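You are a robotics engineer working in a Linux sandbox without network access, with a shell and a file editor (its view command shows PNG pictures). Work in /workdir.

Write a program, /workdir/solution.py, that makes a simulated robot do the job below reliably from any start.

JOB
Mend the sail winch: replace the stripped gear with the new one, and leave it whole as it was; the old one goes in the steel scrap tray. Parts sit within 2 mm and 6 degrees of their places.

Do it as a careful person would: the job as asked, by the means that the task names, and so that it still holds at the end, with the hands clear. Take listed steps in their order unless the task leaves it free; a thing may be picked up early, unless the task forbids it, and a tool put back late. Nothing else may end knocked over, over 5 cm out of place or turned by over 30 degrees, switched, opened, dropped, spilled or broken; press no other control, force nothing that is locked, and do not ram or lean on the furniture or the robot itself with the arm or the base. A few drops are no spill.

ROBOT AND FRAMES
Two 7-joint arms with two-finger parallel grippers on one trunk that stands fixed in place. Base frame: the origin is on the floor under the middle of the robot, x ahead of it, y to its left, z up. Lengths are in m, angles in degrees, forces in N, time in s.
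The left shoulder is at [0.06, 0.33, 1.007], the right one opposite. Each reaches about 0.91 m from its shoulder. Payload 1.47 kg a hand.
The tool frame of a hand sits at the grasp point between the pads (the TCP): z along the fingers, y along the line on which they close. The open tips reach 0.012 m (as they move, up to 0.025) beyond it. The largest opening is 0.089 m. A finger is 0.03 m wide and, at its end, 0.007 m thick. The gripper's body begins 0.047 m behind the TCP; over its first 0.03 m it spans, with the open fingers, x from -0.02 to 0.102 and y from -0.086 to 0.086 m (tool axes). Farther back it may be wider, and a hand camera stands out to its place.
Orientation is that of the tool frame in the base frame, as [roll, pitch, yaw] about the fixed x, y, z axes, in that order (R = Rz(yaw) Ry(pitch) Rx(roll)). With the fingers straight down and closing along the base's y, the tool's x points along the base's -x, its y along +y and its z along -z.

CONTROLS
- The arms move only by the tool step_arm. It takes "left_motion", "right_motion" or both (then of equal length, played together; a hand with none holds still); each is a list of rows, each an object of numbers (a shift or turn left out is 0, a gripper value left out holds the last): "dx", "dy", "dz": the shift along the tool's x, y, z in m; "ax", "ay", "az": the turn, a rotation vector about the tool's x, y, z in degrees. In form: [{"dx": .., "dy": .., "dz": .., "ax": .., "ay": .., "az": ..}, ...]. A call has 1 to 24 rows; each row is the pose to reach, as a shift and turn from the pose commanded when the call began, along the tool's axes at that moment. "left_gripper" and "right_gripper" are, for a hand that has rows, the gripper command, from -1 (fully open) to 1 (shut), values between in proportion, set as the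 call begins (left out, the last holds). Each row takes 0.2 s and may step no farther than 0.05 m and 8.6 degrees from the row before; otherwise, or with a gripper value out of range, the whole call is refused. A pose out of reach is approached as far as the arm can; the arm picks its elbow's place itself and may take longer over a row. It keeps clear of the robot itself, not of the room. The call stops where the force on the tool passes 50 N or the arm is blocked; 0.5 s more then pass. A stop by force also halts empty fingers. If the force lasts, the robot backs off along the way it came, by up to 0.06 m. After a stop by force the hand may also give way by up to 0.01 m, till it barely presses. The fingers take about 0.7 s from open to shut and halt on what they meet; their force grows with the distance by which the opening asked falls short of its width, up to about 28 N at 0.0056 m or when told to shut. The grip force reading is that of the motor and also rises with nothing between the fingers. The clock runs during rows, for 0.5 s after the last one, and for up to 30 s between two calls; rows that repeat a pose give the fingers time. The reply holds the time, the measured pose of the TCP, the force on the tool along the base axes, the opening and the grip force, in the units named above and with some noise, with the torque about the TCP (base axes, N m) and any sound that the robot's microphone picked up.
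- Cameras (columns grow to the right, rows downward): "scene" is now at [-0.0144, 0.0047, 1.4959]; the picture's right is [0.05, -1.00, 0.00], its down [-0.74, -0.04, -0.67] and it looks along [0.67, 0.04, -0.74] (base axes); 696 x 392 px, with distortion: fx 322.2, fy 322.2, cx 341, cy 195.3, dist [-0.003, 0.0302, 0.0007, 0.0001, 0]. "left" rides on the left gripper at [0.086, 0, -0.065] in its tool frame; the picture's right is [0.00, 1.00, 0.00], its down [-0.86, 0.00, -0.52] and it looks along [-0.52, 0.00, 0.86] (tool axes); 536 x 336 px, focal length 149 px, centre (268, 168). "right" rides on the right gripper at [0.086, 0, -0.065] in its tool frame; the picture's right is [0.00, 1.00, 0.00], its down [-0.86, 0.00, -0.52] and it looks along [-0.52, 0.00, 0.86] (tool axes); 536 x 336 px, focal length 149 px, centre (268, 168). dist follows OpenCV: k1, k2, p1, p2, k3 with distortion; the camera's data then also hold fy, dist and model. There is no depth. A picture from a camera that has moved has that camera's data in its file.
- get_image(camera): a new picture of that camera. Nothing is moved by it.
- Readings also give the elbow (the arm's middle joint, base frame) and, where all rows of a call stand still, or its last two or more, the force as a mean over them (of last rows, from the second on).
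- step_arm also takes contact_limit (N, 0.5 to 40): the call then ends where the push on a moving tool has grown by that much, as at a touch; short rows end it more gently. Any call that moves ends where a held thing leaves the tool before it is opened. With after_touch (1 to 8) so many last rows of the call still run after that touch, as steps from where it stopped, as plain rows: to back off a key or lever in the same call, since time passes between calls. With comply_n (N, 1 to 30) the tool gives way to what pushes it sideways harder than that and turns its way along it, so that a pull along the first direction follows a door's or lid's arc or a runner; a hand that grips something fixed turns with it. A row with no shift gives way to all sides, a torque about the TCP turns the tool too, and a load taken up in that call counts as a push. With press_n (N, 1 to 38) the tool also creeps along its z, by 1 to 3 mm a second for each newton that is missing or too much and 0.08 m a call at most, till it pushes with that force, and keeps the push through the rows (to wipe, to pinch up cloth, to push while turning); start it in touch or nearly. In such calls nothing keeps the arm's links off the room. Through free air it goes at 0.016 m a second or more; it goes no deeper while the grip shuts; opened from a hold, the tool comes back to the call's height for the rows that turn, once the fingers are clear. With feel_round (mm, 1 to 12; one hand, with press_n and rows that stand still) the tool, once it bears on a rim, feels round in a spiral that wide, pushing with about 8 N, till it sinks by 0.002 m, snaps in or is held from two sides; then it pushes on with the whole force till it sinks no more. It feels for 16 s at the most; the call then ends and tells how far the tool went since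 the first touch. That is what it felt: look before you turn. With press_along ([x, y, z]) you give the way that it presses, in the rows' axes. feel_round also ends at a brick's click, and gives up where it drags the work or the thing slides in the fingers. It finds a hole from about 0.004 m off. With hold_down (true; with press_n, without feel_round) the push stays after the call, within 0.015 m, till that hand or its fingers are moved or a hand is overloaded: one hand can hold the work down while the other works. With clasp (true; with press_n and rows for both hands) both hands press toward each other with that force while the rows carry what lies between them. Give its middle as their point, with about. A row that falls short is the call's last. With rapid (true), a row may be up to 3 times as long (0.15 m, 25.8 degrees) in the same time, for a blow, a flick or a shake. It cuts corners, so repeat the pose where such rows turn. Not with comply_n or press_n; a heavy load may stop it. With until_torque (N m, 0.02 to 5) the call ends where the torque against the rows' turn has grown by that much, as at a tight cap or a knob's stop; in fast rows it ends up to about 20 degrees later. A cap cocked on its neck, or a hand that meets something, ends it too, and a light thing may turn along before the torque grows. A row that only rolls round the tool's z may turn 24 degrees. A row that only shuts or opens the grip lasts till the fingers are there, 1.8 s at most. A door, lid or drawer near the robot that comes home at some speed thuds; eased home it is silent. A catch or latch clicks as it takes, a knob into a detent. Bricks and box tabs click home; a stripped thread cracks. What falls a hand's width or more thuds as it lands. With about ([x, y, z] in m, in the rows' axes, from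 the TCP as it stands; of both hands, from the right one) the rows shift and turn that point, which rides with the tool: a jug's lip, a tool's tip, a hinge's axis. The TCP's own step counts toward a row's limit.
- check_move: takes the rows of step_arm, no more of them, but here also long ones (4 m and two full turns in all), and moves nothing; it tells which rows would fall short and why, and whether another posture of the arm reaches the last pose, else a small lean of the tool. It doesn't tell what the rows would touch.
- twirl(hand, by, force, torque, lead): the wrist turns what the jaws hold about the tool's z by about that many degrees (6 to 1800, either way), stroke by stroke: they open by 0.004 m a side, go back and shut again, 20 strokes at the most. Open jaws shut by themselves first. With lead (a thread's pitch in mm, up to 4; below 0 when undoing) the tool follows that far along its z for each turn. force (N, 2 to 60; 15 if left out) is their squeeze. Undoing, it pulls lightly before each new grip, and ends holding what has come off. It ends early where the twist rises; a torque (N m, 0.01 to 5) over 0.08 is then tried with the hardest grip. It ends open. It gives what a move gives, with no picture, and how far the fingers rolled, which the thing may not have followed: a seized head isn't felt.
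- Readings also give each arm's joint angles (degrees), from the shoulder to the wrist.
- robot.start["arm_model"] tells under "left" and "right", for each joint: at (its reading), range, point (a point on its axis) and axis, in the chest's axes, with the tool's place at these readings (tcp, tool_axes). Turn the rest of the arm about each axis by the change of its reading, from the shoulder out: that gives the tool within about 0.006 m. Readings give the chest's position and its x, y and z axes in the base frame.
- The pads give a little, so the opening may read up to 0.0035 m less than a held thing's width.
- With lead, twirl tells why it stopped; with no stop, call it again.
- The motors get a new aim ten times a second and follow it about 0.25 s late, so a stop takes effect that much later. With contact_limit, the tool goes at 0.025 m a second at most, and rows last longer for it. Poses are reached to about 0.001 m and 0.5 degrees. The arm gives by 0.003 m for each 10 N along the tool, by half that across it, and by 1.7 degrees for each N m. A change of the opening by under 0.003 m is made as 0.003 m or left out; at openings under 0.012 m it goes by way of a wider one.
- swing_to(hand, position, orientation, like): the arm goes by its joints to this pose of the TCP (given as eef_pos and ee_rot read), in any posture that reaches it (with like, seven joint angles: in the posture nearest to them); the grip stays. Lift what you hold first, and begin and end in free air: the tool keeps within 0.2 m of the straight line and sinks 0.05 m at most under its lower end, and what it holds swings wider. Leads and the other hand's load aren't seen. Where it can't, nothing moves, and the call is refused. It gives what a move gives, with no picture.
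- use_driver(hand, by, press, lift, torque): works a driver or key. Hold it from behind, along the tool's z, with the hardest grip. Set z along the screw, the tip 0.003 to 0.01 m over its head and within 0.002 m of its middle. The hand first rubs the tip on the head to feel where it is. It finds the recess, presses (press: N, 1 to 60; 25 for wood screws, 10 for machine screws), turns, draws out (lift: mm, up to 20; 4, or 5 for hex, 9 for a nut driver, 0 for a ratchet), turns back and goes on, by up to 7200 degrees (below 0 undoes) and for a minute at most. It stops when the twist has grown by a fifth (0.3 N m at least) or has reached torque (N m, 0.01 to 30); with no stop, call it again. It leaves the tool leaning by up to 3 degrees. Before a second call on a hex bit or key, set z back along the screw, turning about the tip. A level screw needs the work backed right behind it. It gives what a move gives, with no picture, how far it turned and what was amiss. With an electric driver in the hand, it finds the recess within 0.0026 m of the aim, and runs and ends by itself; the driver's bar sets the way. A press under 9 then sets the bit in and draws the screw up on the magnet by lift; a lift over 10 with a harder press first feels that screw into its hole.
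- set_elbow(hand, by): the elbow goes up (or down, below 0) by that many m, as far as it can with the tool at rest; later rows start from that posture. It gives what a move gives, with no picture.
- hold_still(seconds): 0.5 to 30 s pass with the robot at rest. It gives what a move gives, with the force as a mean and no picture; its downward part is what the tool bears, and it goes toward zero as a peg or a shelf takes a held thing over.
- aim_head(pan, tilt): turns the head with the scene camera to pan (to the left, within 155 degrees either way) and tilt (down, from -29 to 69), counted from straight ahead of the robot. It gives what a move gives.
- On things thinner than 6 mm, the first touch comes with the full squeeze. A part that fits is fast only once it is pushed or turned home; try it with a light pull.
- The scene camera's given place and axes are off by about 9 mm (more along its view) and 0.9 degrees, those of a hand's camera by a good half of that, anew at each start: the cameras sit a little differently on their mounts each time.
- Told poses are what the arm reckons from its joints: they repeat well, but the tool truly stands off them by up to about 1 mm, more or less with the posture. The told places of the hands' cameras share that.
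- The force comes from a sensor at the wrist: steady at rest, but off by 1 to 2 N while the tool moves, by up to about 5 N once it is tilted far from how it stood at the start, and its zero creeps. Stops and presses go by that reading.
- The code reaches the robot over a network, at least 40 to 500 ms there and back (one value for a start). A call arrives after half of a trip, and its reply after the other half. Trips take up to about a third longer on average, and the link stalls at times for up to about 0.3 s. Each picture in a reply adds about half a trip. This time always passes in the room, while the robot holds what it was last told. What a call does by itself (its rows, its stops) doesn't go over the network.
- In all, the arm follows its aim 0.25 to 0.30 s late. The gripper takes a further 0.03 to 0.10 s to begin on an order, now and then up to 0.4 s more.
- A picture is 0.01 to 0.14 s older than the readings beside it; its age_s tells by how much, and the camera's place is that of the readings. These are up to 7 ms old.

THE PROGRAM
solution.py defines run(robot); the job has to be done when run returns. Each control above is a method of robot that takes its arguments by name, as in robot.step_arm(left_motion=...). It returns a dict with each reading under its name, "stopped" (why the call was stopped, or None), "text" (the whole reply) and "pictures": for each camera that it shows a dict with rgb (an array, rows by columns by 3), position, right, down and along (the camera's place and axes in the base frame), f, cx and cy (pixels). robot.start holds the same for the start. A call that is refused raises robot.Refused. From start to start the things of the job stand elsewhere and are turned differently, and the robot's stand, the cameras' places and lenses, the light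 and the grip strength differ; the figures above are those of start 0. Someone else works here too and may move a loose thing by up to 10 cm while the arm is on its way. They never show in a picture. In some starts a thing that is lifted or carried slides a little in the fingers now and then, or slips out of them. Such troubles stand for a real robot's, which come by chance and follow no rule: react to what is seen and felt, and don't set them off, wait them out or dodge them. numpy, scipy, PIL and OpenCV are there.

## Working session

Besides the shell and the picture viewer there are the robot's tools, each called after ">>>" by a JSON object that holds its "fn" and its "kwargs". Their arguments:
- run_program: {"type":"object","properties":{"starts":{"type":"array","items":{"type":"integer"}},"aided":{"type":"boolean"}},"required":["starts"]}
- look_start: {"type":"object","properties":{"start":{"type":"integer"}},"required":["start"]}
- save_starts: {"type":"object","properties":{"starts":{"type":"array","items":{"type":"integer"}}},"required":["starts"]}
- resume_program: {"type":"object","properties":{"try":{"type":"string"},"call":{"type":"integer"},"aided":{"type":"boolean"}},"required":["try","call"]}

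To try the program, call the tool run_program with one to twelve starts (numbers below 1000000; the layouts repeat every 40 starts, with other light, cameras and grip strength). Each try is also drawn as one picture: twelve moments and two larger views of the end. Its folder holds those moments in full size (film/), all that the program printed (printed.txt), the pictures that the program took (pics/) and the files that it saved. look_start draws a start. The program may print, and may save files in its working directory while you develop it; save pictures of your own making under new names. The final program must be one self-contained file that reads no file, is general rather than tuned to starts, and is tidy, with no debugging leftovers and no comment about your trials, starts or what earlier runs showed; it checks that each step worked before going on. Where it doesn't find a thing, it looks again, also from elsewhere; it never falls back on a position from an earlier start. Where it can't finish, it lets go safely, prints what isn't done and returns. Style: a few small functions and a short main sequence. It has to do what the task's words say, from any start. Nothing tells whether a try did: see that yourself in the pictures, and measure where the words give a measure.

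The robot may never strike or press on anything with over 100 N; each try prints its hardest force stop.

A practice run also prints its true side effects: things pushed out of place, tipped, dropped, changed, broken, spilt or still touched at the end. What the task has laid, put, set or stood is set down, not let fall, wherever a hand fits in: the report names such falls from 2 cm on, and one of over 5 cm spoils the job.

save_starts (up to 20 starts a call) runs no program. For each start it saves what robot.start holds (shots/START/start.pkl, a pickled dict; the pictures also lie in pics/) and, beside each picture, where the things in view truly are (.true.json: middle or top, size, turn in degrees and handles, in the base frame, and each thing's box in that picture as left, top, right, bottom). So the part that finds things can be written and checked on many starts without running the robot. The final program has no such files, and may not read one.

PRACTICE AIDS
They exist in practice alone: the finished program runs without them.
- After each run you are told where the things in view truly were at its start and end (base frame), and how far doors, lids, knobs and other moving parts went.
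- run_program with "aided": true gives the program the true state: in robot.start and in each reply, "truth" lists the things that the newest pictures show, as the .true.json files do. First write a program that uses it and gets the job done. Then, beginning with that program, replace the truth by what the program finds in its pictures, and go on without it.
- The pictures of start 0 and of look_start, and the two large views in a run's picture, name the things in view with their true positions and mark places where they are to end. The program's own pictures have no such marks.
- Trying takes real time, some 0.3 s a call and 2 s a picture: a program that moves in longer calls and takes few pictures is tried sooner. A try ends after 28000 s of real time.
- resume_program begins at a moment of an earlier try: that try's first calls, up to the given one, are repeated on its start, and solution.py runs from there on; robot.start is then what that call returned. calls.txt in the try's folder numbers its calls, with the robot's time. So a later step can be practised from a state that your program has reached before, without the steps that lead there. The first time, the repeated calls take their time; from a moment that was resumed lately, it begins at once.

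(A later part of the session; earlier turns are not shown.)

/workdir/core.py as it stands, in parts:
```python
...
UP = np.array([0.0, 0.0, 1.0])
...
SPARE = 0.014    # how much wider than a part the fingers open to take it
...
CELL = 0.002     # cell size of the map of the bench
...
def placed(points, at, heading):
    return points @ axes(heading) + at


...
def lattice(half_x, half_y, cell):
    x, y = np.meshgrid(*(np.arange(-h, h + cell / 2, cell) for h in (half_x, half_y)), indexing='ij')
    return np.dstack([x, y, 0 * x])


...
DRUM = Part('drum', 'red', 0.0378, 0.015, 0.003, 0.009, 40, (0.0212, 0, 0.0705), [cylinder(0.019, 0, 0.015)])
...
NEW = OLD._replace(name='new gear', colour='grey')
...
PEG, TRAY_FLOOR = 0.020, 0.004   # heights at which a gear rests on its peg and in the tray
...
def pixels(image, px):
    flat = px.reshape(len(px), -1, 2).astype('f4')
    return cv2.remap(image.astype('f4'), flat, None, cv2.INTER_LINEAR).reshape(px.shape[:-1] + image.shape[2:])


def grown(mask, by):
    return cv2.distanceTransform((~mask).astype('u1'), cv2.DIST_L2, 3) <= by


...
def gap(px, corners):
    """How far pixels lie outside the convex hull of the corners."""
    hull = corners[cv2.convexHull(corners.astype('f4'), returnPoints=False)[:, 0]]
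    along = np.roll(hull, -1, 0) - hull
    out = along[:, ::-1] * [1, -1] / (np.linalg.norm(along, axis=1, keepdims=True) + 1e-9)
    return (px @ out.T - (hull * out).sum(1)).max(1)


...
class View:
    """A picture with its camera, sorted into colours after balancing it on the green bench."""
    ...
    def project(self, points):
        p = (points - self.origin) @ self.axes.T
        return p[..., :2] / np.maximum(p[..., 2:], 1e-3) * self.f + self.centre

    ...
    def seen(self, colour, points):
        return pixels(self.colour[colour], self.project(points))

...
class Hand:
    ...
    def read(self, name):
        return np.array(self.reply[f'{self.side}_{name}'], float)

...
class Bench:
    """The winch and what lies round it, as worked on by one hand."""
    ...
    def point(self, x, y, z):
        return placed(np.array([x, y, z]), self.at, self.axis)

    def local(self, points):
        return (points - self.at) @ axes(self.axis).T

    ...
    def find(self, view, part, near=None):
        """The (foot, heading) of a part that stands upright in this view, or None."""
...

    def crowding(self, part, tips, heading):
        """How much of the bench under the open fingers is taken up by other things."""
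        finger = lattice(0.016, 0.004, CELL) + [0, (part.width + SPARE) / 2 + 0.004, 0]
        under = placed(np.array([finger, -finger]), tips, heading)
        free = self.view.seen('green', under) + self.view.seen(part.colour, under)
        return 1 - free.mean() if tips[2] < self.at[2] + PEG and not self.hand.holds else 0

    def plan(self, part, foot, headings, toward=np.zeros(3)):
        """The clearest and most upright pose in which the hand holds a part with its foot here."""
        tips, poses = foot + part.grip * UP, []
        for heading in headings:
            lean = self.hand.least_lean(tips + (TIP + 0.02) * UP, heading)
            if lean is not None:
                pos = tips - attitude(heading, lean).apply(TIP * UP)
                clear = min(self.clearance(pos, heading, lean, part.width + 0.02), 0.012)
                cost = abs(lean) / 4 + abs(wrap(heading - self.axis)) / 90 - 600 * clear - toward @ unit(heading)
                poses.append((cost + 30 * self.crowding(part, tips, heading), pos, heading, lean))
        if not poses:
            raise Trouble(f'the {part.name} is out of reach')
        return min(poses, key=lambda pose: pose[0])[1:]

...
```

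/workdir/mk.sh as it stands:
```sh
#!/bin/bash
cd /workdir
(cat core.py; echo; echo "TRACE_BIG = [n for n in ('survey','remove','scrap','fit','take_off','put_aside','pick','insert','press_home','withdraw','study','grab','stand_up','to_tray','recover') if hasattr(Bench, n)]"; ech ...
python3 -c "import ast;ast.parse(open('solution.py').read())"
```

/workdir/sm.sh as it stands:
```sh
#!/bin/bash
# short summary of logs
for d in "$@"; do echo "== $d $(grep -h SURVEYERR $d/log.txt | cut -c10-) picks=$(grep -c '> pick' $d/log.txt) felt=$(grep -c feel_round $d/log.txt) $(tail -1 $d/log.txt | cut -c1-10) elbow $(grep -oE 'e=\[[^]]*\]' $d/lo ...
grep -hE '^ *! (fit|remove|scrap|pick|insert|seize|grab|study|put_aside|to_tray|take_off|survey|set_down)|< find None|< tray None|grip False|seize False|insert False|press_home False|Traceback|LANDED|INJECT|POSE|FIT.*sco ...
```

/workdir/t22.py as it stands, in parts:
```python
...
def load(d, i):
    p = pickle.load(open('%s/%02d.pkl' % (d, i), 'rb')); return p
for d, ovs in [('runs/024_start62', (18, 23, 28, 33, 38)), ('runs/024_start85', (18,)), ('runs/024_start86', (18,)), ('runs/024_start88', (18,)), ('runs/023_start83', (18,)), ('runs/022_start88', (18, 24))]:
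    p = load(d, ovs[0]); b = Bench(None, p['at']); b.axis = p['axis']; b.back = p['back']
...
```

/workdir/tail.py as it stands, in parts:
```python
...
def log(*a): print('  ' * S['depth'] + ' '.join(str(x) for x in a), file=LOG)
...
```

>>> {"fn": "run_program", "kwargs": {"starts": [100,101,102,103,104,105,106,107,108,109,110,111], "aided": true}}

```text
start 100: the program ran to its end; ended at 324 s after 219 calls; force stops 0; side effects: none; picture: runs/025_start100/film.png
truly, at the start (base frame, m): new gear middle [0.676, -0.22, 0.767], turned -73.0 degrees; gear cover middle [0.655, -0.03, 0.798], turned -90.0 degrees; winch drum middle [0.655, -0.009, 0.818], turned -90.0 degrees; steel scrap tray top [0.667, 0.089, 0.744], turned 171.0 degrees; peg block middle [0.676, -0.22, 0.755], turned -73.0 degrees
truly, at the end (base frame, m): new gear middle [0.655, -0.027, 0.796], turned -72.0 degrees; gear cover middle [0.655, -0.03, 0.798], turned -90.0 degrees; winch drum middle [0.655, -0.009, 0.818], turned -1.0 degrees; stripped gear middle [0.67, 0.089, 0.751], turned 29.0 degrees; steel scrap tray top [0.667, 0.089, 0.744], turned 171.0 degrees; steel scrap tray middle [0.667, 0.089, 0.75], turned 171.0 degrees; peg block middle [0.676, -0.22, 0.755], turned -73.0 degrees; leaflet middle [0.872, -0.109, 0.873], turned -96.0 degrees; crystal holder middle [0.695, 0.267, 0.761], turned -90.0 degrees; crystal block middle [0.695, 0.267, 0.748], turned -90.0 degrees; battery hatch middle [0.582, 0.309, 0.751], turned -90.0 degrees; radio module middle [0.69, 0.335, 0.754], turned -90.0 degrees

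start 101: the program ran to its end; ended at 304 s after 188 calls; force stops 0; side effects: none; picture: runs/025_start101/film.png
truly, at the start (base frame, m): new gear middle [0.65, -0.232, 0.767], turned -80.0 degrees; gear cover middle [0.655, -0.08, 0.798], turned -90.0 degrees; winch drum middle [0.655, -0.059, 0.818], turned -90.0 degrees; steel scrap tray top [0.562, -0.089, 0.744], turned -156.0 degrees; steel scrap tray middle [0.562, -0.089, 0.75], turned -156.0 degrees; peg block middle [0.65, -0.232, 0.755], turned -80.0 degrees; battery hatch middle [0.582, 0.259, 0.751], turned -90.0 degrees
truly, at the end (base frame, m): new gear middle [0.655, -0.077, 0.796], turned -79.0 degrees; gear cover middle [0.655, -0.08, 0.798], turned -90.0 degrees; winch drum middle [0.655, -0.059, 0.818], turned 30.0 degrees; stripped gear middle [0.562, -0.09, 0.751], turned -90.0 degrees; steel scrap tray top [0.562, -0.089, 0.744], turned -156.0 degrees; steel scrap tray middle [0.562, -0.089, 0.75], turned -156.0 degrees; peg block middle [0.65, -0.232, 0.755], turned -80.0 degrees; leaflet middle [0.862, -0.075, 0.873], turned -88.0 degrees; crystal holder middle [0.695, 0.217, 0.761], turned -90.0 degrees; crystal block middle [0.695, 0.217, 0.748], turned -90.0 degrees; battery hatch middle [0.582, 0.259, 0.751], turned -90.0 degrees; radio module middle [0.69, 0.285, 0.754], turned -90.0 degrees

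start 102: the program ran to its end; ended at 292 s after 192 calls; force stops 0; side effects: none; picture: runs/025_start102/film.png
truly, at the start (base frame, m): new gear middle [0.627, -0.278, 0.767], turned -83.0 degrees; gear cover middle [0.655, -0.08, 0.798], turned -90.0 degrees; winch drum middle [0.655, -0.059, 0.818], turned -90.0 degrees; steel scrap tray top [0.675, 0.08, 0.744], turned -90.0 degrees; battery hatch middle [0.582, 0.259, 0.751], turned -90.0 degrees; crystal holder middle [0.695, 0.217, 0.761], turned -90.0 degrees; steel scrap tray middle [0.675, 0.08, 0.75], turned -90.0 degrees; crystal block middle [0.695, 0.217, 0.748], turned -90.0 degrees; radio module middle [0.69, 0.285, 0.754], turned -90.0 degrees; peg block middle [0.627, -0.278, 0.755], turned -83.0 degrees
truly, at the end (base frame, m): new gear middle [0.655, -0.077, 0.796], turned -82.0 degrees; gear cover middle [0.655, -0.08, 0.798], turned -90.0 degrees; winch drum middle [0.655, -0.059, 0.818], turned 0.0 degrees; stripped gear middle [0.676, 0.082, 0.751], turned 1.0 degrees; steel scrap tray top [0.675, 0.08, 0.744], turned -90.0 degrees; steel scrap tray middle [0.675, 0.08, 0.75], turned -90.0 degrees; leaflet middle [0.865, -0.025, 0.873], turned -100.0 degrees; peg block middle [0.627, -0.279, 0.755], turned -83.0 degrees; crystal holder middle [0.695, 0.217, 0.761], turned -90.0 degrees; crystal block middle [0.695, 0.217, 0.748], turned -90.0 degrees; battery hatch middle [0.582, 0.259, 0.751], turned -90.0 degrees; radio module middle [0.69, 0.285, 0.754], turned -90.0 degrees

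start 103: the program ran to its end; ended at 298 s after 177 calls; force stops 0; side effects: none; picture: runs/025_start103/film.png
truly, at the start (base frame, m): new gear middle [0.625, -0.201, 0.767], turned -120.0 degrees; gear cover middle [0.705, -0.08, 0.798], turned -90.0 degrees; winch drum middle [0.705, -0.059, 0.818], turned -90.0 degrees; steel scrap tray top [0.725, 0.08, 0.744], turned -90.0 degrees; peg block middle [0.625, -0.201, 0.755], turned -120.0 degrees; battery hatch middle [0.632, 0.259, 0.751], turned -90.0 degrees
truly, at the end (base frame, m): new gear middle [0.705, -0.077, 0.796], turned -119.0 degrees; gear cover middle [0.705, -0.08, 0.798], turned -90.0 degrees; winch drum middle [0.705, -0.059, 0.818], turned 0.0 degrees; stripped gear middle [0.728, 0.083, 0.751], turned 16.0 degrees; steel scrap tray top [0.725, 0.08, 0.744], turned -90.0 degrees; peg block middle [0.625, -0.201, 0.755], turned -120.0 degrees; steel scrap tray middle [0.725, 0.08, 0.75], turned -90.0 degrees; leaflet middle [0.912, -0.175, 0.873], turned -81.0 degrees; crystal holder middle [0.745, 0.217, 0.761], turned -90.0 degrees; crystal block middle [0.745, 0.217, 0.748], turned -90.0 degrees; battery hatch middle [0.632, 0.259, 0.751], turned -90.0 degrees; radio module middle [0.74, 0.285, 0.754], turned -90.0 degrees

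start 104: the program ran to its end; ended at 339 s after 190 calls; force stops 0; side effects: none; picture: runs/025_start104/film.png
truly, at the start (base frame, m): new gear middle [0.753, 0.236, 0.767], turned -39.0 degrees; gear cover middle [0.661, 0.336, 0.798], turned -45.0 degrees; winch drum middle [0.646, 0.351, 0.818], turned -45.0 degrees; steel scrap tray top [0.605, 0.251, 0.744], turned -70.0 degrees; battery hatch middle [0.37, 0.524, 0.751], turned -45.0 degrees; crystal holder middle [0.479, 0.574, 0.761], turned -45.0 degrees; crystal block middle [0.479, 0.574, 0.748], turned -45.0 degrees; radio module middle [0.428, 0.619, 0.754], turned -45.0 degrees; steel scrap tray middle [0.605, 0.251, 0.75], turned -70.0 degrees; cream radio set middle [0.315, 0.746, 0.787], turned -45.0 degrees
truly, at the end (base frame, m): gear cover middle [0.661, 0.336, 0.798], turned -45.0 degrees; winch drum middle [0.646, 0.351, 0.818], turned 60.0 degrees; stripped gear middle [0.606, 0.251, 0.751], turned -45.0 degrees; steel scrap tray top [0.605, 0.251, 0.744], turned -70.0 degrees; steel scrap tray middle [0.605, 0.251, 0.75], turned -70.0 degrees; peg block middle [0.753, 0.236, 0.755], turned -39.0 degrees; leaflet middle [0.879, 0.425, 0.873], turned -48.0 degrees; door middle [0.511, -0.511, 0.999], turned to 0.0 degrees (shut 0.0, open 100.0); crystal holder middle [0.479, 0.574, 0.761], turned -45.0 degrees; crystal block middle [0.479, 0.574, 0.748], turned -45.0 degrees; battery hatch middle [0.37, 0.524, 0.751], turned -45.0 degrees; radio module middle [0.428, 0.619, 0.754], turned -45.0 degrees; door lever middle [0.306, -0.715, 1.021], turned to -0.0 degrees (shut 0.0, open 40.0)
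truly, parts that move: door turns from 0 (shut) to 100 (open) degrees: 0 at the start, 0 to 0 on the way, 0 at the end; door lever turns from 0 (shut) to 40 (open) degrees: -0 at the start, -0 to -0 on the way, -0 at the end

start 105: the program ran to its end; ended at 313 s after 213 calls; force stops 0; side effects: none; picture: runs/025_start105/film.png
truly, at the start (base frame, m): new gear middle [0.577, -0.214, 0.767], turned -94.0 degrees; gear cover middle [0.655, -0.03, 0.798], turned -90.0 degrees; winch drum middle [0.655, -0.009, 0.818], turned -90.0 degrees; steel scrap tray top [0.675, 0.13, 0.744], turned -90.0 degrees; peg block middle [0.577, -0.214, 0.755], turned -94.0 degrees; battery hatch middle [0.582, 0.309, 0.751], turned -90.0 degrees
truly, at the end (base frame, m): new gear middle [0.655, -0.027, 0.796], turned -94.0 degrees; gear cover middle [0.655, -0.03, 0.798], turned -90.0 degrees; winch drum middle [0.655, -0.009, 0.818], turned -10.0 degrees; stripped gear middle [0.676, 0.133, 0.751], turned 28.0 degrees; steel scrap tray top [0.675, 0.13, 0.744], turned -90.0 degrees; steel scrap tray middle [0.675, 0.13, 0.75], turned -90.0 degrees; peg block middle [0.577, -0.214, 0.755], turned -94.0 degrees; leaflet middle [0.895, -0.122, 0.873], turned -90.0 degrees; crystal holder middle [0.695, 0.267, 0.761], turned -90.0 degrees; crystal block middle [0.695, 0.267, 0.748], turned -90.0 degrees; battery hatch middle [0.582, 0.309, 0.751], turned -90.0 degrees; radio module middle [0.69, 0.335, 0.754], turned -90.0 degrees

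start 106: the program ran to its end; ended at 293 s after 189 calls; force stops 0; side effects: none; picture: runs/025_start106/film.png
truly, at the start (base frame, m): new gear middle [0.701, -0.411, 0.767], turned -66.0 degrees; gear cover middle [0.705, -0.23, 0.798], turned -90.0 degrees; winch drum middle [0.705, -0.209, 0.818], turned -90.0 degrees; steel scrap tray top [0.725, -0.07, 0.744], turned -90.0 degrees; battery hatch middle [0.632, 0.109, 0.751], turned -90.0 degrees
truly, at the end (base frame, m): new gear middle [0.705, -0.227, 0.796], turned -75.0 degrees; gear cover middle [0.705, -0.23, 0.798], turned -90.0 degrees; winch drum middle [0.705, -0.209, 0.818], turned 14.0 degrees; stripped gear middle [0.726, -0.071, 0.751], turned -61.0 degrees; steel scrap tray top [0.725, -0.07, 0.744], turned -90.0 degrees; steel scrap tray middle [0.725, -0.07, 0.75], turned -90.0 degrees; peg block middle [0.699, -0.411, 0.755], turned -66.0 degrees; leaflet middle [0.913, -0.318, 0.873], turned -98.0 degrees; crystal holder middle [0.745, 0.067, 0.761], turned -90.0 degrees; crystal block middle [0.745, 0.067, 0.748], turned -90.0 degrees; battery hatch middle [0.632, 0.109, 0.751], turned -90.0 degrees; radio module middle [0.74, 0.135, 0.754], turned -90.0 degrees

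start 107: the program ran to its end; ended at 297 s after 205 calls; force stops 0; side effects: none; picture: runs/025_start107/film.png
truly, at the start (base frame, m): new gear middle [0.781, 0.115, 0.767], turned -81.0 degrees; gear cover middle [0.697, 0.23, 0.798], turned -45.0 degrees; winch drum middle [0.682, 0.245, 0.818], turned -45.0 degrees; steel scrap tray top [0.602, 0.191, 0.744], turned 106.0 degrees; crystal holder middle [0.515, 0.468, 0.761], turned -45.0 degrees; radio module middle [0.463, 0.513, 0.754], turned -45.0 degrees; battery hatch middle [0.405, 0.418, 0.751], turned -45.0 degrees; crystal block middle [0.515, 0.468, 0.748], turned -45.0 degrees; cream radio set middle [0.351, 0.64, 0.787], turned -45.0 degrees; leaflet middle [0.489, 0.778, 0.873], turned -45.0 degrees; leaflet middle [0.8, 0.377, 0.873], turned -44.0 degrees; steel scrap tray middle [0.602, 0.191, 0.75], turned 106.0 degrees
truly, at the end (base frame, m): gear cover middle [0.697, 0.23, 0.798], turned -45.0 degrees; winch drum middle [0.682, 0.245, 0.818], turned 16.0 degrees; stripped gear middle [0.601, 0.193, 0.751], turned -106.0 degrees; steel scrap tray top [0.602, 0.191, 0.744], turned 106.0 degrees; steel scrap tray middle [0.602, 0.191, 0.75], turned 106.0 degrees; leaflet middle [0.8, 0.377, 0.873], turned -44.0 degrees; peg block middle [0.781, 0.115, 0.755], turned -81.0 degrees; crystal holder middle [0.515, 0.468, 0.761], turned -45.0 degrees; crystal block middle [0.515, 0.468, 0.748], turned -45.0 degrees; battery hatch middle [0.405, 0.418, 0.751], turned -45.0 degrees; door middle [0.546, -0.617, 0.999], turned to 0.0 degrees (shut 0.0, open 100.0); radio module middle [0.463, 0.513, 0.754], turned -45.0 degrees
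truly, parts that move: door turns from 0 (shut) to 100 (open) degrees: 0 at the start, 0 to 0 on the way, 0 at the end

start 108: the program ran to its end; ended at 278 s after 189 calls; force stops 0; side effects: none; picture: runs/025_start108/film.png
truly, at the start (base frame, m): new gear middle [0.653, -0.237, 0.767], turned -61.0 degrees; gear cover middle [0.705, -0.08, 0.798], turned -90.0 degrees; winch drum middle [0.705, -0.059, 0.818], turned -90.0 degrees; steel scrap tray top [0.61, -0.065, 0.744], turned 60.0 degrees; battery hatch middle [0.632, 0.259, 0.751], turned -90.0 degrees
truly, at the end (base frame, m): new gear middle [0.705, -0.077, 0.796], turned -61.0 degrees; gear cover middle [0.705, -0.08, 0.798], turned -90.0 degrees; winch drum middle [0.705, -0.059, 0.818], turned 30.0 degrees; stripped gear middle [0.611, -0.062, 0.751], turned -92.0 degrees; steel scrap tray top [0.61, -0.065, 0.744], turned 60.0 degrees; steel scrap tray middle [0.61, -0.065, 0.75], turned 60.0 degrees; peg block middle [0.652, -0.237, 0.755], turned -61.0 degrees; leaflet middle [0.899, -0.049, 0.873], turned -86.0 degrees; crystal holder middle [0.745, 0.217, 0.761], turned -90.0 degrees; crystal block middle [0.745, 0.217, 0.748], turned -90.0 degrees; battery hatch middle [0.632, 0.259, 0.751], turned -90.0 degrees; radio module middle [0.74, 0.285, 0.754], turned -90.0 degrees

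start 109: the program ran to its end; ended at 320 s after 183 calls; force stops 0; side effects: none; picture: runs/025_start109/film.png
truly, at the start (base frame, m): new gear middle [0.685, -0.204, 0.767], turned -56.0 degrees; gear cover middle [0.655, -0.03, 0.798], turned -90.0 degrees; winch drum middle [0.655, -0.009, 0.818], turned -90.0 degrees; steel scrap tray top [0.675, 0.13, 0.744], turned -90.0 degrees; battery hatch middle [0.582, 0.309, 0.751], turned -90.0 degrees; steel scrap tray middle [0.675, 0.13, 0.75], turned -90.0 degrees; crystal holder middle [0.695, 0.267, 0.761], turned -90.0 degrees; crystal block middle [0.695, 0.267, 0.748], turned -90.0 degrees; peg block middle [0.685, -0.204, 0.755], turned -56.0 degrees; radio module middle [0.69, 0.335, 0.754], turned -90.0 degrees
truly, at the end (base frame, m): new gear middle [0.655, -0.027, 0.796], turned -55.0 degrees; gear cover middle [0.655, -0.03, 0.798], turned -90.0 degrees; winch drum middle [0.655, -0.009, 0.818], turned 0.0 degrees; stripped gear middle [0.677, 0.13, 0.751], turned 30.0 degrees; steel scrap tray top [0.675, 0.13, 0.744], turned -90.0 degrees; steel scrap tray middle [0.675, 0.13, 0.75], turned -90.0 degrees; peg block middle [0.686, -0.204, 0.755], turned -56.0 degrees; leaflet middle [0.872, -0.07, 0.873], turned -90.0 degrees; crystal holder middle [0.695, 0.267, 0.761], turned -90.0 degrees; crystal block middle [0.695, 0.267, 0.748], turned -90.0 degrees; battery hatch middle [0.582, 0.309, 0.751], turned -90.0 degrees; radio module middle [0.69, 0.335, 0.754], turned -90.0 degrees

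start 110: the program ran to its end; ended at 306 s after 172 calls; force stops 0; side effects: none; picture: runs/025_start110/film.png
truly, at the start (base frame, m): new gear middle [0.571, -0.102, 0.767], turned -92.0 degrees; gear cover middle [0.655, -0.08, 0.798], turned -90.0 degrees; winch drum middle [0.655, -0.059, 0.818], turned -90.0 degrees; steel scrap tray top [0.675, 0.08, 0.744], turned -90.0 degrees; peg block middle [0.571, -0.102, 0.755], turned -92.0 degrees; battery hatch middle [0.582, 0.259, 0.751], turned -90.0 degrees
truly, at the end (base frame, m): new gear middle [0.655, -0.077, 0.796], turned -137.0 degrees; gear cover middle [0.655, -0.08, 0.798], turned -90.0 degrees; winch drum middle [0.655, -0.059, 0.818], turned 15.0 degrees; stripped gear middle [0.674, 0.082, 0.751], turned 30.0 degrees; steel scrap tray top [0.675, 0.08, 0.744], turned -90.0 degrees; peg block middle [0.57, -0.103, 0.755], turned -92.0 degrees; steel scrap tray middle [0.675, 0.08, 0.75], turned -90.0 degrees; leaflet middle [0.874, -0.153, 0.873], turned -83.0 degrees; crystal holder middle [0.695, 0.217, 0.761], turned -90.0 degrees; crystal block middle [0.695, 0.217, 0.748], turned -90.0 degrees; battery hatch middle [0.582, 0.259, 0.751], turned -90.0 degrees; radio module middle [0.69, 0.285, 0.754], turned -90.0 degrees

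start 111: the program ran to its end; ended at 315 s after 193 calls; force stops 0; side effects: none; picture: runs/025_start111/film.png
truly, at the start (base frame, m): new gear middle [0.715, 0.127, 0.767], turned -52.0 degrees; gear cover middle [0.626, 0.301, 0.798], turned -45.0 degrees; winch drum middle [0.611, 0.315, 0.818], turned -45.0 degrees; steel scrap tray top [0.593, 0.202, 0.744], turned 104.0 degrees; crystal holder middle [0.444, 0.539, 0.761], turned -45.0 degrees; leaflet middle [0.722, 0.486, 0.873], turned -44.0 degrees; crystal block middle [0.444, 0.539, 0.748], turned -45.0 degrees; battery hatch middle [0.334, 0.489, 0.751], turned -45.0 degrees; radio module middle [0.392, 0.583, 0.754], turned -45.0 degrees; steel scrap tray middle [0.593, 0.202, 0.75], turned 104.0 degrees; peg block middle [0.715, 0.127, 0.755], turned -52.0 degrees; cream radio set middle [0.28, 0.711, 0.787], turned -45.0 degrees
truly, at the end (base frame, m): gear cover middle [0.626, 0.301, 0.798], turned -45.0 degrees; winch drum middle [0.611, 0.315, 0.818], turned -87.0 degrees; stripped gear middle [0.592, 0.202, 0.751], turned -90.0 degrees; steel scrap tray top [0.593, 0.202, 0.744], turned 104.0 degrees; steel scrap tray middle [0.593, 0.202, 0.75], turned 104.0 degrees; leaflet middle [0.722, 0.486, 0.873], turned -44.0 degrees; peg block middle [0.715, 0.127, 0.755], turned -52.0 degrees; door middle [0.475, -0.546, 0.999], turned to 0.0 degrees (shut 0.0, open 100.0); crystal holder middle [0.444, 0.539, 0.761], turned -45.0 degrees; crystal block middle [0.444, 0.539, 0.748], turned -45.0 degrees; battery hatch middle [0.334, 0.489, 0.751], turned -45.0 degrees; radio module middle [0.392, 0.583, 0.754], turned -45.0 degrees
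truly, parts that move: door turns from 0 (shut) to 100 (open) degrees: 0 at the start, 0 to 0 on the way, 0 at the end
```

```bash
cd /workdir; N=10 ./sm.sh runs/025_start*; grep -c "out of reach" runs/025_start*/log.txt | grep -v ':0'
```

```text
== runs/025_start100  [-0.1 -0.2 -0.6] 0.18 picks=4 felt=2 END t=324  elbow -0.29 -0.18
 ! insert slip t=186 p=[-20.7 24.4 124.6]
 LANDED cover 21 ([-55.0, 62.0, 13.0], 'tilt', 0, 'yaw', -5)
 POSE [-54. 63. 16.] tilt 8 ('true', [-55.0, 62.0, 13.0], 0)
== runs/025_start101  [-0.3  0.5 -0.3] -0.16 picks=3 felt=2 END t=304  elbow -0.21 -0.1
== runs/025_start102  [-0.6 -0.1 -0.6] 0.01 picks=3 felt=3 END t=292  elbow -0.24 -0.12
== runs/025_start103  [ 0.9  0.2 -0.3] -0.02 picks=3 felt=2 END t=298  elbow -0.27 -0.13
== runs/025_start104  [-0.1  0.2  0.2] -0.04 picks=3 felt=2 END t=339  elbow 0.31 0.48
 < find None 
== runs/025_start105  [-0.   0.4 -0.2] 0.01 picks=3 felt=1 END t=313  elbow -0.25 -0.11
 ! set_down slip t=94 p=[94.4 95.6 67.6]
 ! put_aside slip t=94 p=[94.4 95.6 67.6]
 LANDED cover 9 ([112.0, 98.0, 12.0], 'tilt', 0, 'yaw', -20)
 POSE [112. 98. 13.] tilt 1 ('true', [112.0, 98.0, 12.0], 0)
== runs/025_start106  [ 0.1  1.4 -1.8] -0.18 picks=3 felt=1 END t=293  elbow -0.27 -0.12
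== runs/025_start107  [-0.2  0.9 -0.2] -0.01 picks=3 felt=1 END t=296  elbow 0.3 0.46
 < seize False t=152 p=[-136.2 22.8 76.9]
== runs/025_start108  [-0.2  0.4 -0.5] 0.52 picks=3 felt=2 END t=278  elbow -0.25 -0.14
== runs/025_start109  [-0.4 -0.5 -0.6] -0.07 picks=3 felt=3 END t=320  elbow -0.27 -0.15
== runs/025_start110  [-0.4  0.6 -0.3] -0.02 picks=3 felt=1 END t=306  elbow -0.23 -0.12
== runs/025_start111  [ 0.1  0.6 -0.2] 0.01 picks=3 felt=2 END t=315  elbow 0.33 0.45
 < find None 
```

```bash
cd /workdir && cat > t23.py <<'E'
import pickle, sys, glob, re, numpy as np
from core import *
np.set_printoptions(precision=2, suppress=True, linewidth=200)
ims = []
for d in sorted(glob.glob('runs/025_start*')):
    L = open(d + '/log.txt').read()
    i = int(re.findall(r'> pick \(drum\)\s+look (\d+)', L)[0])
    p = pickle.load(open('%s/%02d.pkl' % (d, i), 'rb'))
    b = Bench(None, p['at']); b.axis = p['axis']; b.back = p['back']; b.floor = placed(lattice(0.34, 0.22, CELL), b.at, b.axis)
    v = View(p, p['mount']); foot, _ = b.find(v, DRUM)
    part = DRUM
    finger = lattice(0.016, 0.004, CELL) + [0, (part.width + SPARE) / 2 + 0.004, 0]
    own = v.colour['green'] | grown(v.colour[part.colour], 3)
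    own = cv2.medianBlur(own.astype('u1'), 3)
    a, c = [], []
    for h in range(0, 180, 15):
        under = placed(np.array([finger, -finger]), foot + part.grip * UP, b.axis + h)
        a.append(1 - (v.seen('green', under) + v.seen('red', under)).mean())
        c.append(1 - pixels(own, v.project(under)).mean())
    print(d[-3:], np.round(b.local(foot)[:2] * 1000), np.array(a), '\n                 ', np.array(c))
    x, y = v.project(foot).astype(int)
    ims.append(np.vstack([p['rgb'][y-40:y+40, x-40:x+40, ::-1], np.dstack([own[y-40:y+40, x-40:x+40] * 255] * 3)]))
cv2.imwrite('m.png', cv2.resize(np.hstack(ims), None, fx=1.5, fy=1.5))
E
python3 t23.py
```

```text
100 [  1. 111.] [0.19 0.17 0.12 0.06 0.03 0.01 0.   0.01 0.04 0.1  0.15 0.19] 
                  [0. 0. 0. 0. 0. 0. 0. 0. 0. 0. 0. 0.]
101 [108.  87.] [0.16 0.08 0.03 0.   0.   0.03 0.09 0.13 0.18 0.2  0.21 0.19] 
                  [0. 0. 0. 0. 0. 0. 0. 0. 0. 0. 0. 0.]
102 [  6. 111.] [0.2  0.17 0.11 0.07 0.02 0.01 0.01 0.01 0.05 0.11 0.15 0.18] 
                  [0. 0. 0. 0. 0. 0. 0. 0. 0. 0. 0. 0.]
103 [ -4. 106.] [0.2  0.19 0.15 0.12 0.07 0.03 0.01 0.02 0.07 0.13 0.15 0.18] 
                  [0. 0. 0. 0. 0. 0. 0. 0. 0. 0. 0. 0.]
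104 [98. 94.] [0.17 0.11 0.06 0.01 0.   0.03 0.09 0.14 0.18 0.2  0.21 0.2 ] 
                  [0. 0. 0. 0. 0. 0. 0. 0. 0. 0. 0. 0.]
105 [ -0. 112.] [0.15 0.14 0.1  0.06 0.02 0.   0.   0.   0.03 0.08 0.14 0.15] 
                  [0. 0. 0. 0. 0. 0. 0. 0. 0. 0. 0. 0.]
106 [ -0. 111.] [0.13 0.11 0.09 0.06 0.02 0.01 0.01 0.01 0.04 0.09 0.13 0.14] 
                  [0. 0. 0. 0. 0. 0. 0. 0. 0. 0. 0. 0.]
107 [-89. 102.] [0.19 0.21 0.21 0.2  0.16 0.12 0.07 0.01 0.   0.04 0.1  0.15] 
                  [0. 0. 0. 0. 0. 0. 0. 0. 0. 0. 0. 0.]
108 [130.  67.] [0.06 0.01 0.   0.   0.   0.04 0.1  0.15 0.17 0.17 0.17 0.12] 
                  [0. 0. 0. 0. 0. 0. 0. 0. 0. 0. 0. 0.]
109 [ -9. 111.] [0.19 0.18 0.13 0.08 0.04 0.01 0.   0.01 0.03 0.09 0.15 0.18] 
                  [0. 0. 0. 0. 0. 0. 0. 0. 0. 0. 0. 0.]
110 [ 70. 106.] [0.18 0.14 0.08 0.03 0.   0.   0.03 0.09 0.14 0.18 0.2  0.21] 
                  [0. 0. 0. 0. 0. 0. 0. 0. 0. 0. 0. 0.]
111 [ 76. 111.] [0.21 0.15 0.06 0.01 0.   0.01 0.03 0.08 0.13 0.18 0.21 0.22] 
                  [0. 0. 0. 0. 0. 0. 0. 0. 0. 0. 0. 0.]
```

View /workdir/m.png

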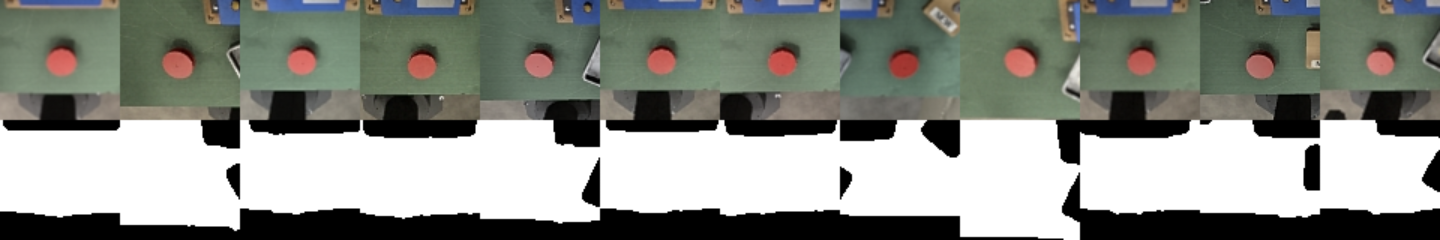

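```bash
cd /workdir && python3 - <<'E'
s = open('core.py').read()
i = s.index("    def crowding("); j = s.index("    def plan(")
s = s[:i] + '''    def crowding(self, part, foot, heading):
        """How much of the bench under the open fingers is taken up by other things."""
        if self.hand.holds or foot[2] > self.at[2] + PEG / 2:
            return 0
        finger = lattice(0.016, 0.004, CELL).reshape(-1, 3) + [0, (part.width + SPARE) / 2 + 0.004, 0]
        under = placed(np.r_[finger, -finger], foot + part.grip * UP, heading)
        own = gap(self.view.project(under), self.view.project(placed(part.shape[0], foot, heading))) < 3
        return np.mean(~own & (self.view.seen('green', under) < 0.5))

''' + s[j:]
a = "cost + 30 * self.crowding(part, tips, heading)"
assert a in s
s = s.replace(a, "cost + 30 * self.crowding(part, foot, heading)")
open('core.py', 'w').write(s)
E
cat > t23.py <<'E'
import pickle, sys, glob, re, numpy as np
from core import *
np.set_printoptions(precision=2, suppress=True, linewidth=200)
class H: holds = None
def setup(d, i):
    p = pickle.load(open('%s/%02d.pkl' % (d, i), 'rb'))
    b = Bench(H, p['at']); b.axis = p['axis']; b.back = p['back']; b.floor = placed(lattice(0.34, 0.22, CELL), b.at, b.axis)
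    b.view = View(p, p['mount']); return b
for d in sorted(glob.glob('runs/025_start*') + glob.glob('runs/018_start*')):
    L = open(d + '/log.txt').read()
    m = re.findall(r'> pick \(drum\)\s+look (\d+)', L)
    if not m: continue
    b = setup(d, int(m[0])); foot, _ = b.find(b.view, DRUM)
    c = np.array([b.crowding(DRUM, foot, b.axis + h) for h in range(0, 180, 15)])
    if c.any(): print(d[-3:], np.round(b.local(foot)[:2] * 1000), c)
for d, i, at in [('runs/023_start83', 18, (-105, 20, 7)), ('runs/022_start88', 18, (-78, 6, 8)), ('runs/024_start86', 18, (-5, 49, 8)), ('runs/024_start88', 18, (-156, 131, 9))]:
    b = setup(d, i); foot = b.point(*np.array(at) / 1000) - 0.0108 * UP
    print(d, np.array([b.crowding(NEW, foot, b.axis + h) for h in range(0, 180, 15)]))
E
python3 t23.py
```

```text
t59 [102.  98.] [0.06 0.03 0.01 0.   0.   0.   0.02 0.06 0.09 0.15 0.15 0.12]
t60 [ -0. 110.] [0.08 0.08 0.04 0.03 0.   0.   0.   0.   0.02 0.05 0.07 0.08]
t62 [ -7. 110.] [0.11 0.09 0.05 0.01 0.01 0.   0.   0.   0.01 0.04 0.08 0.11]
t63 [-13. 114.] [0.14 0.11 0.08 0.04 0.02 0.   0.   0.   0.   0.04 0.08 0.12]
t65 [ -6. 112.] [0.13 0.12 0.07 0.04 0.02 0.   0.   0.   0.01 0.03 0.08 0.1 ]
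t66 [  3. 111.] [0.12 0.09 0.06 0.02 0.   0.   0.   0.   0.01 0.04 0.09 0.11]
t69 [ -2. 111.] [0.08 0.06 0.05 0.01 0.01 0.   0.   0.   0.04 0.05 0.08 0.1 ]
t71 [ 77. 112.] [0.13 0.06 0.01 0.   0.   0.   0.01 0.03 0.07 0.12 0.16 0.15]
t72 [-10. 109.] [0.03 0.02 0.04 0.01 0.01 0.   0.01 0.   0.01 0.02 0.04 0.04]
100 [  1. 111.] [0.08 0.07 0.03 0.01 0.   0.   0.   0.   0.01 0.05 0.07 0.1 ]
102 [  6. 111.] [0.11 0.08 0.05 0.02 0.   0.   0.   0.   0.02 0.08 0.09 0.11]
105 [ -0. 112.] [0.12 0.08 0.05 0.02 0.   0.   0.   0.   0.02 0.05 0.09 0.1 ]
106 [ -0. 111.] [0.02 0.01 0.01 0.   0.01 0.   0.   0.   0.02 0.04 0.05 0.05]
108 [130.  67.] [0.03 0.   0.   0.   0.   0.03 0.05 0.08 0.11 0.11 0.09 0.06]
109 [ -9. 111.] [0.11 0.09 0.05 0.02 0.01 0.   0.   0.   0.02 0.03 0.08 0.09]
111 [ 76. 111.] [0.1  0.08 0.02 0.   0.   0.   0.   0.02 0.07 0.12 0.15 0.14]
runs/023_start83 [0.   0.06 0.1  0.12 0.14 0.13 0.11 0.08 0.04 0.   0.   0.  ]
runs/022_start88 [0.29 0.28 0.31 0.42 0.5  0.5  0.5  0.5  0.5  0.42 0.31 0.26]
runs/024_start86 [0.5  0.5  0.48 0.35 0.26 0.21 0.21 0.21 0.29 0.38 0.49 0.5 ]
runs/024_start88 [0.12 0.19 0.27 0.35 0.35 0.27 0.19 0.13 0.02 0.01 0.01 0.03]
```

```bash
cd /workdir && for t in 4 5; do sed -i -E "s/(foot, heading\)\)\)) < [0-9.]+$/\1 < $t/" core.py; grep -n "own = " core.py; python3 t23.py; done
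```

```text
214:        shown = [gap(edge, view.project(placed(part.shape[0] + part.seat, at + x[:3] / 1000, heading + x[3])))
291:    shown = np.concatenate([pixels(label, px) for label, px in zip(labels, patches)])
587:        own = gap(self.view.project(under), self.view.project(placed(part.shape[0], foot, heading))) < 4
t59 [102.  98.] [0.01 0.01 0.   0.   0.   0.   0.   0.01 0.03 0.05 0.03 0.05]
t60 [ -0. 110.] [0.02 0.01 0.   0.   0.   0.   0.   0.   0.   0.01 0.01 0.02]
t62 [ -7. 110.] [0.05 0.01 0.01 0.   0.   0.   0.   0.   0.   0.01 0.02 0.04]
t63 [-13. 114.] [0.05 0.04 0.01 0.01 0.   0.   0.   0.   0.   0.02 0.03 0.04]
t65 [ -6. 112.] [0.05 0.03 0.01 0.   0.01 0.   0.   0.   0.   0.01 0.03 0.03]
t66 [  3. 111.] [0.05 0.02 0.01 0.   0.   0.   0.   0.   0.   0.01 0.02 0.03]
t69 [ -2. 111.] [0.01 0.01 0.01 0.   0.   0.   0.   0.   0.01 0.02 0.02 0.03]
t71 [ 77. 112.] [0.06 0.01 0.   0.   0.   0.   0.   0.01 0.01 0.05 0.05 0.05]
100 [  1. 111.] [0.02 0.02 0.   0.   0.   0.   0.   0.   0.   0.02 0.02 0.03]
102 [  6. 111.] [0.03 0.01 0.01 0.   0.   0.   0.   0.   0.   0.02 0.03 0.04]
105 [ -0. 112.] [0.04 0.02 0.01 0.   0.   0.   0.   0.   0.   0.02 0.02 0.03]
106 [ -0. 111.] [0.   0.   0.   0.   0.   0.   0.   0.   0.01 0.   0.   0.  ]
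108 [130.  67.] [0.01 0.   0.   0.   0.   0.   0.01 0.01 0.04 0.04 0.02 0.01]
109 [ -9. 111.] [0.04 0.01 0.01 0.   0.   0.   0.   0.   0.   0.01 0.01 0.02]
111 [ 76. 111.] [0.04 0.03 0.01 0.   0.   0.   0.   0.   0.02 0.04 0.04 0.04]
runs/023_start83 [0.   0.06 0.1  0.12 0.14 0.13 0.11 0.08 0.04 0.   0.   0.  ]
runs/022_start88 [0.29 0.27 0.28 0.38 0.46 0.46 0.46 0.47 0.48 0.39 0.3  0.25]
runs/024_start86 [0.47 0.47 0.45 0.33 0.25 0.21 0.21 0.21 0.27 0.35 0.46 0.47]
runs/024_start88 [0.09 0.15 0.2  0.26 0.25 0.21 0.16 0.11 0.02 0.01 0.01 0.03]
214:        shown = [gap(edge, view.project(placed(part.shape[0] + part.seat, at + x[:3] / 1000, heading + x[3])))
291:    shown = np.concatenate([pixels(label, px) for label, px in zip(labels, patches)])
587:        own = gap(self.view.project(under), self.view.project(placed(part.shape[0], foot, heading))) < 5
t63 [-13. 114.] [0.   0.   0.   0.   0.   0.   0.   0.   0.   0.   0.   0.01]
runs/023_start83 [0.   0.06 0.09 0.11 0.12 0.12 0.11 0.08 0.04 0.   0.   0.  ]
runs/022_start88 [0.27 0.25 0.25 0.32 0.41 0.4  0.41 0.42 0.42 0.35 0.26 0.24]
runs/024_start86 [0.41 0.41 0.39 0.28 0.22 0.19 0.2  0.18 0.24 0.31 0.39 0.41]
runs/024_start88 [0.06 0.09 0.12 0.16 0.15 0.12 0.11 0.08 0.02 0.01 0.01 0.02]
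```

```bash
cd /workdir && ./mk.sh && python3 -c "import solution"
```

```text
(no output)
```

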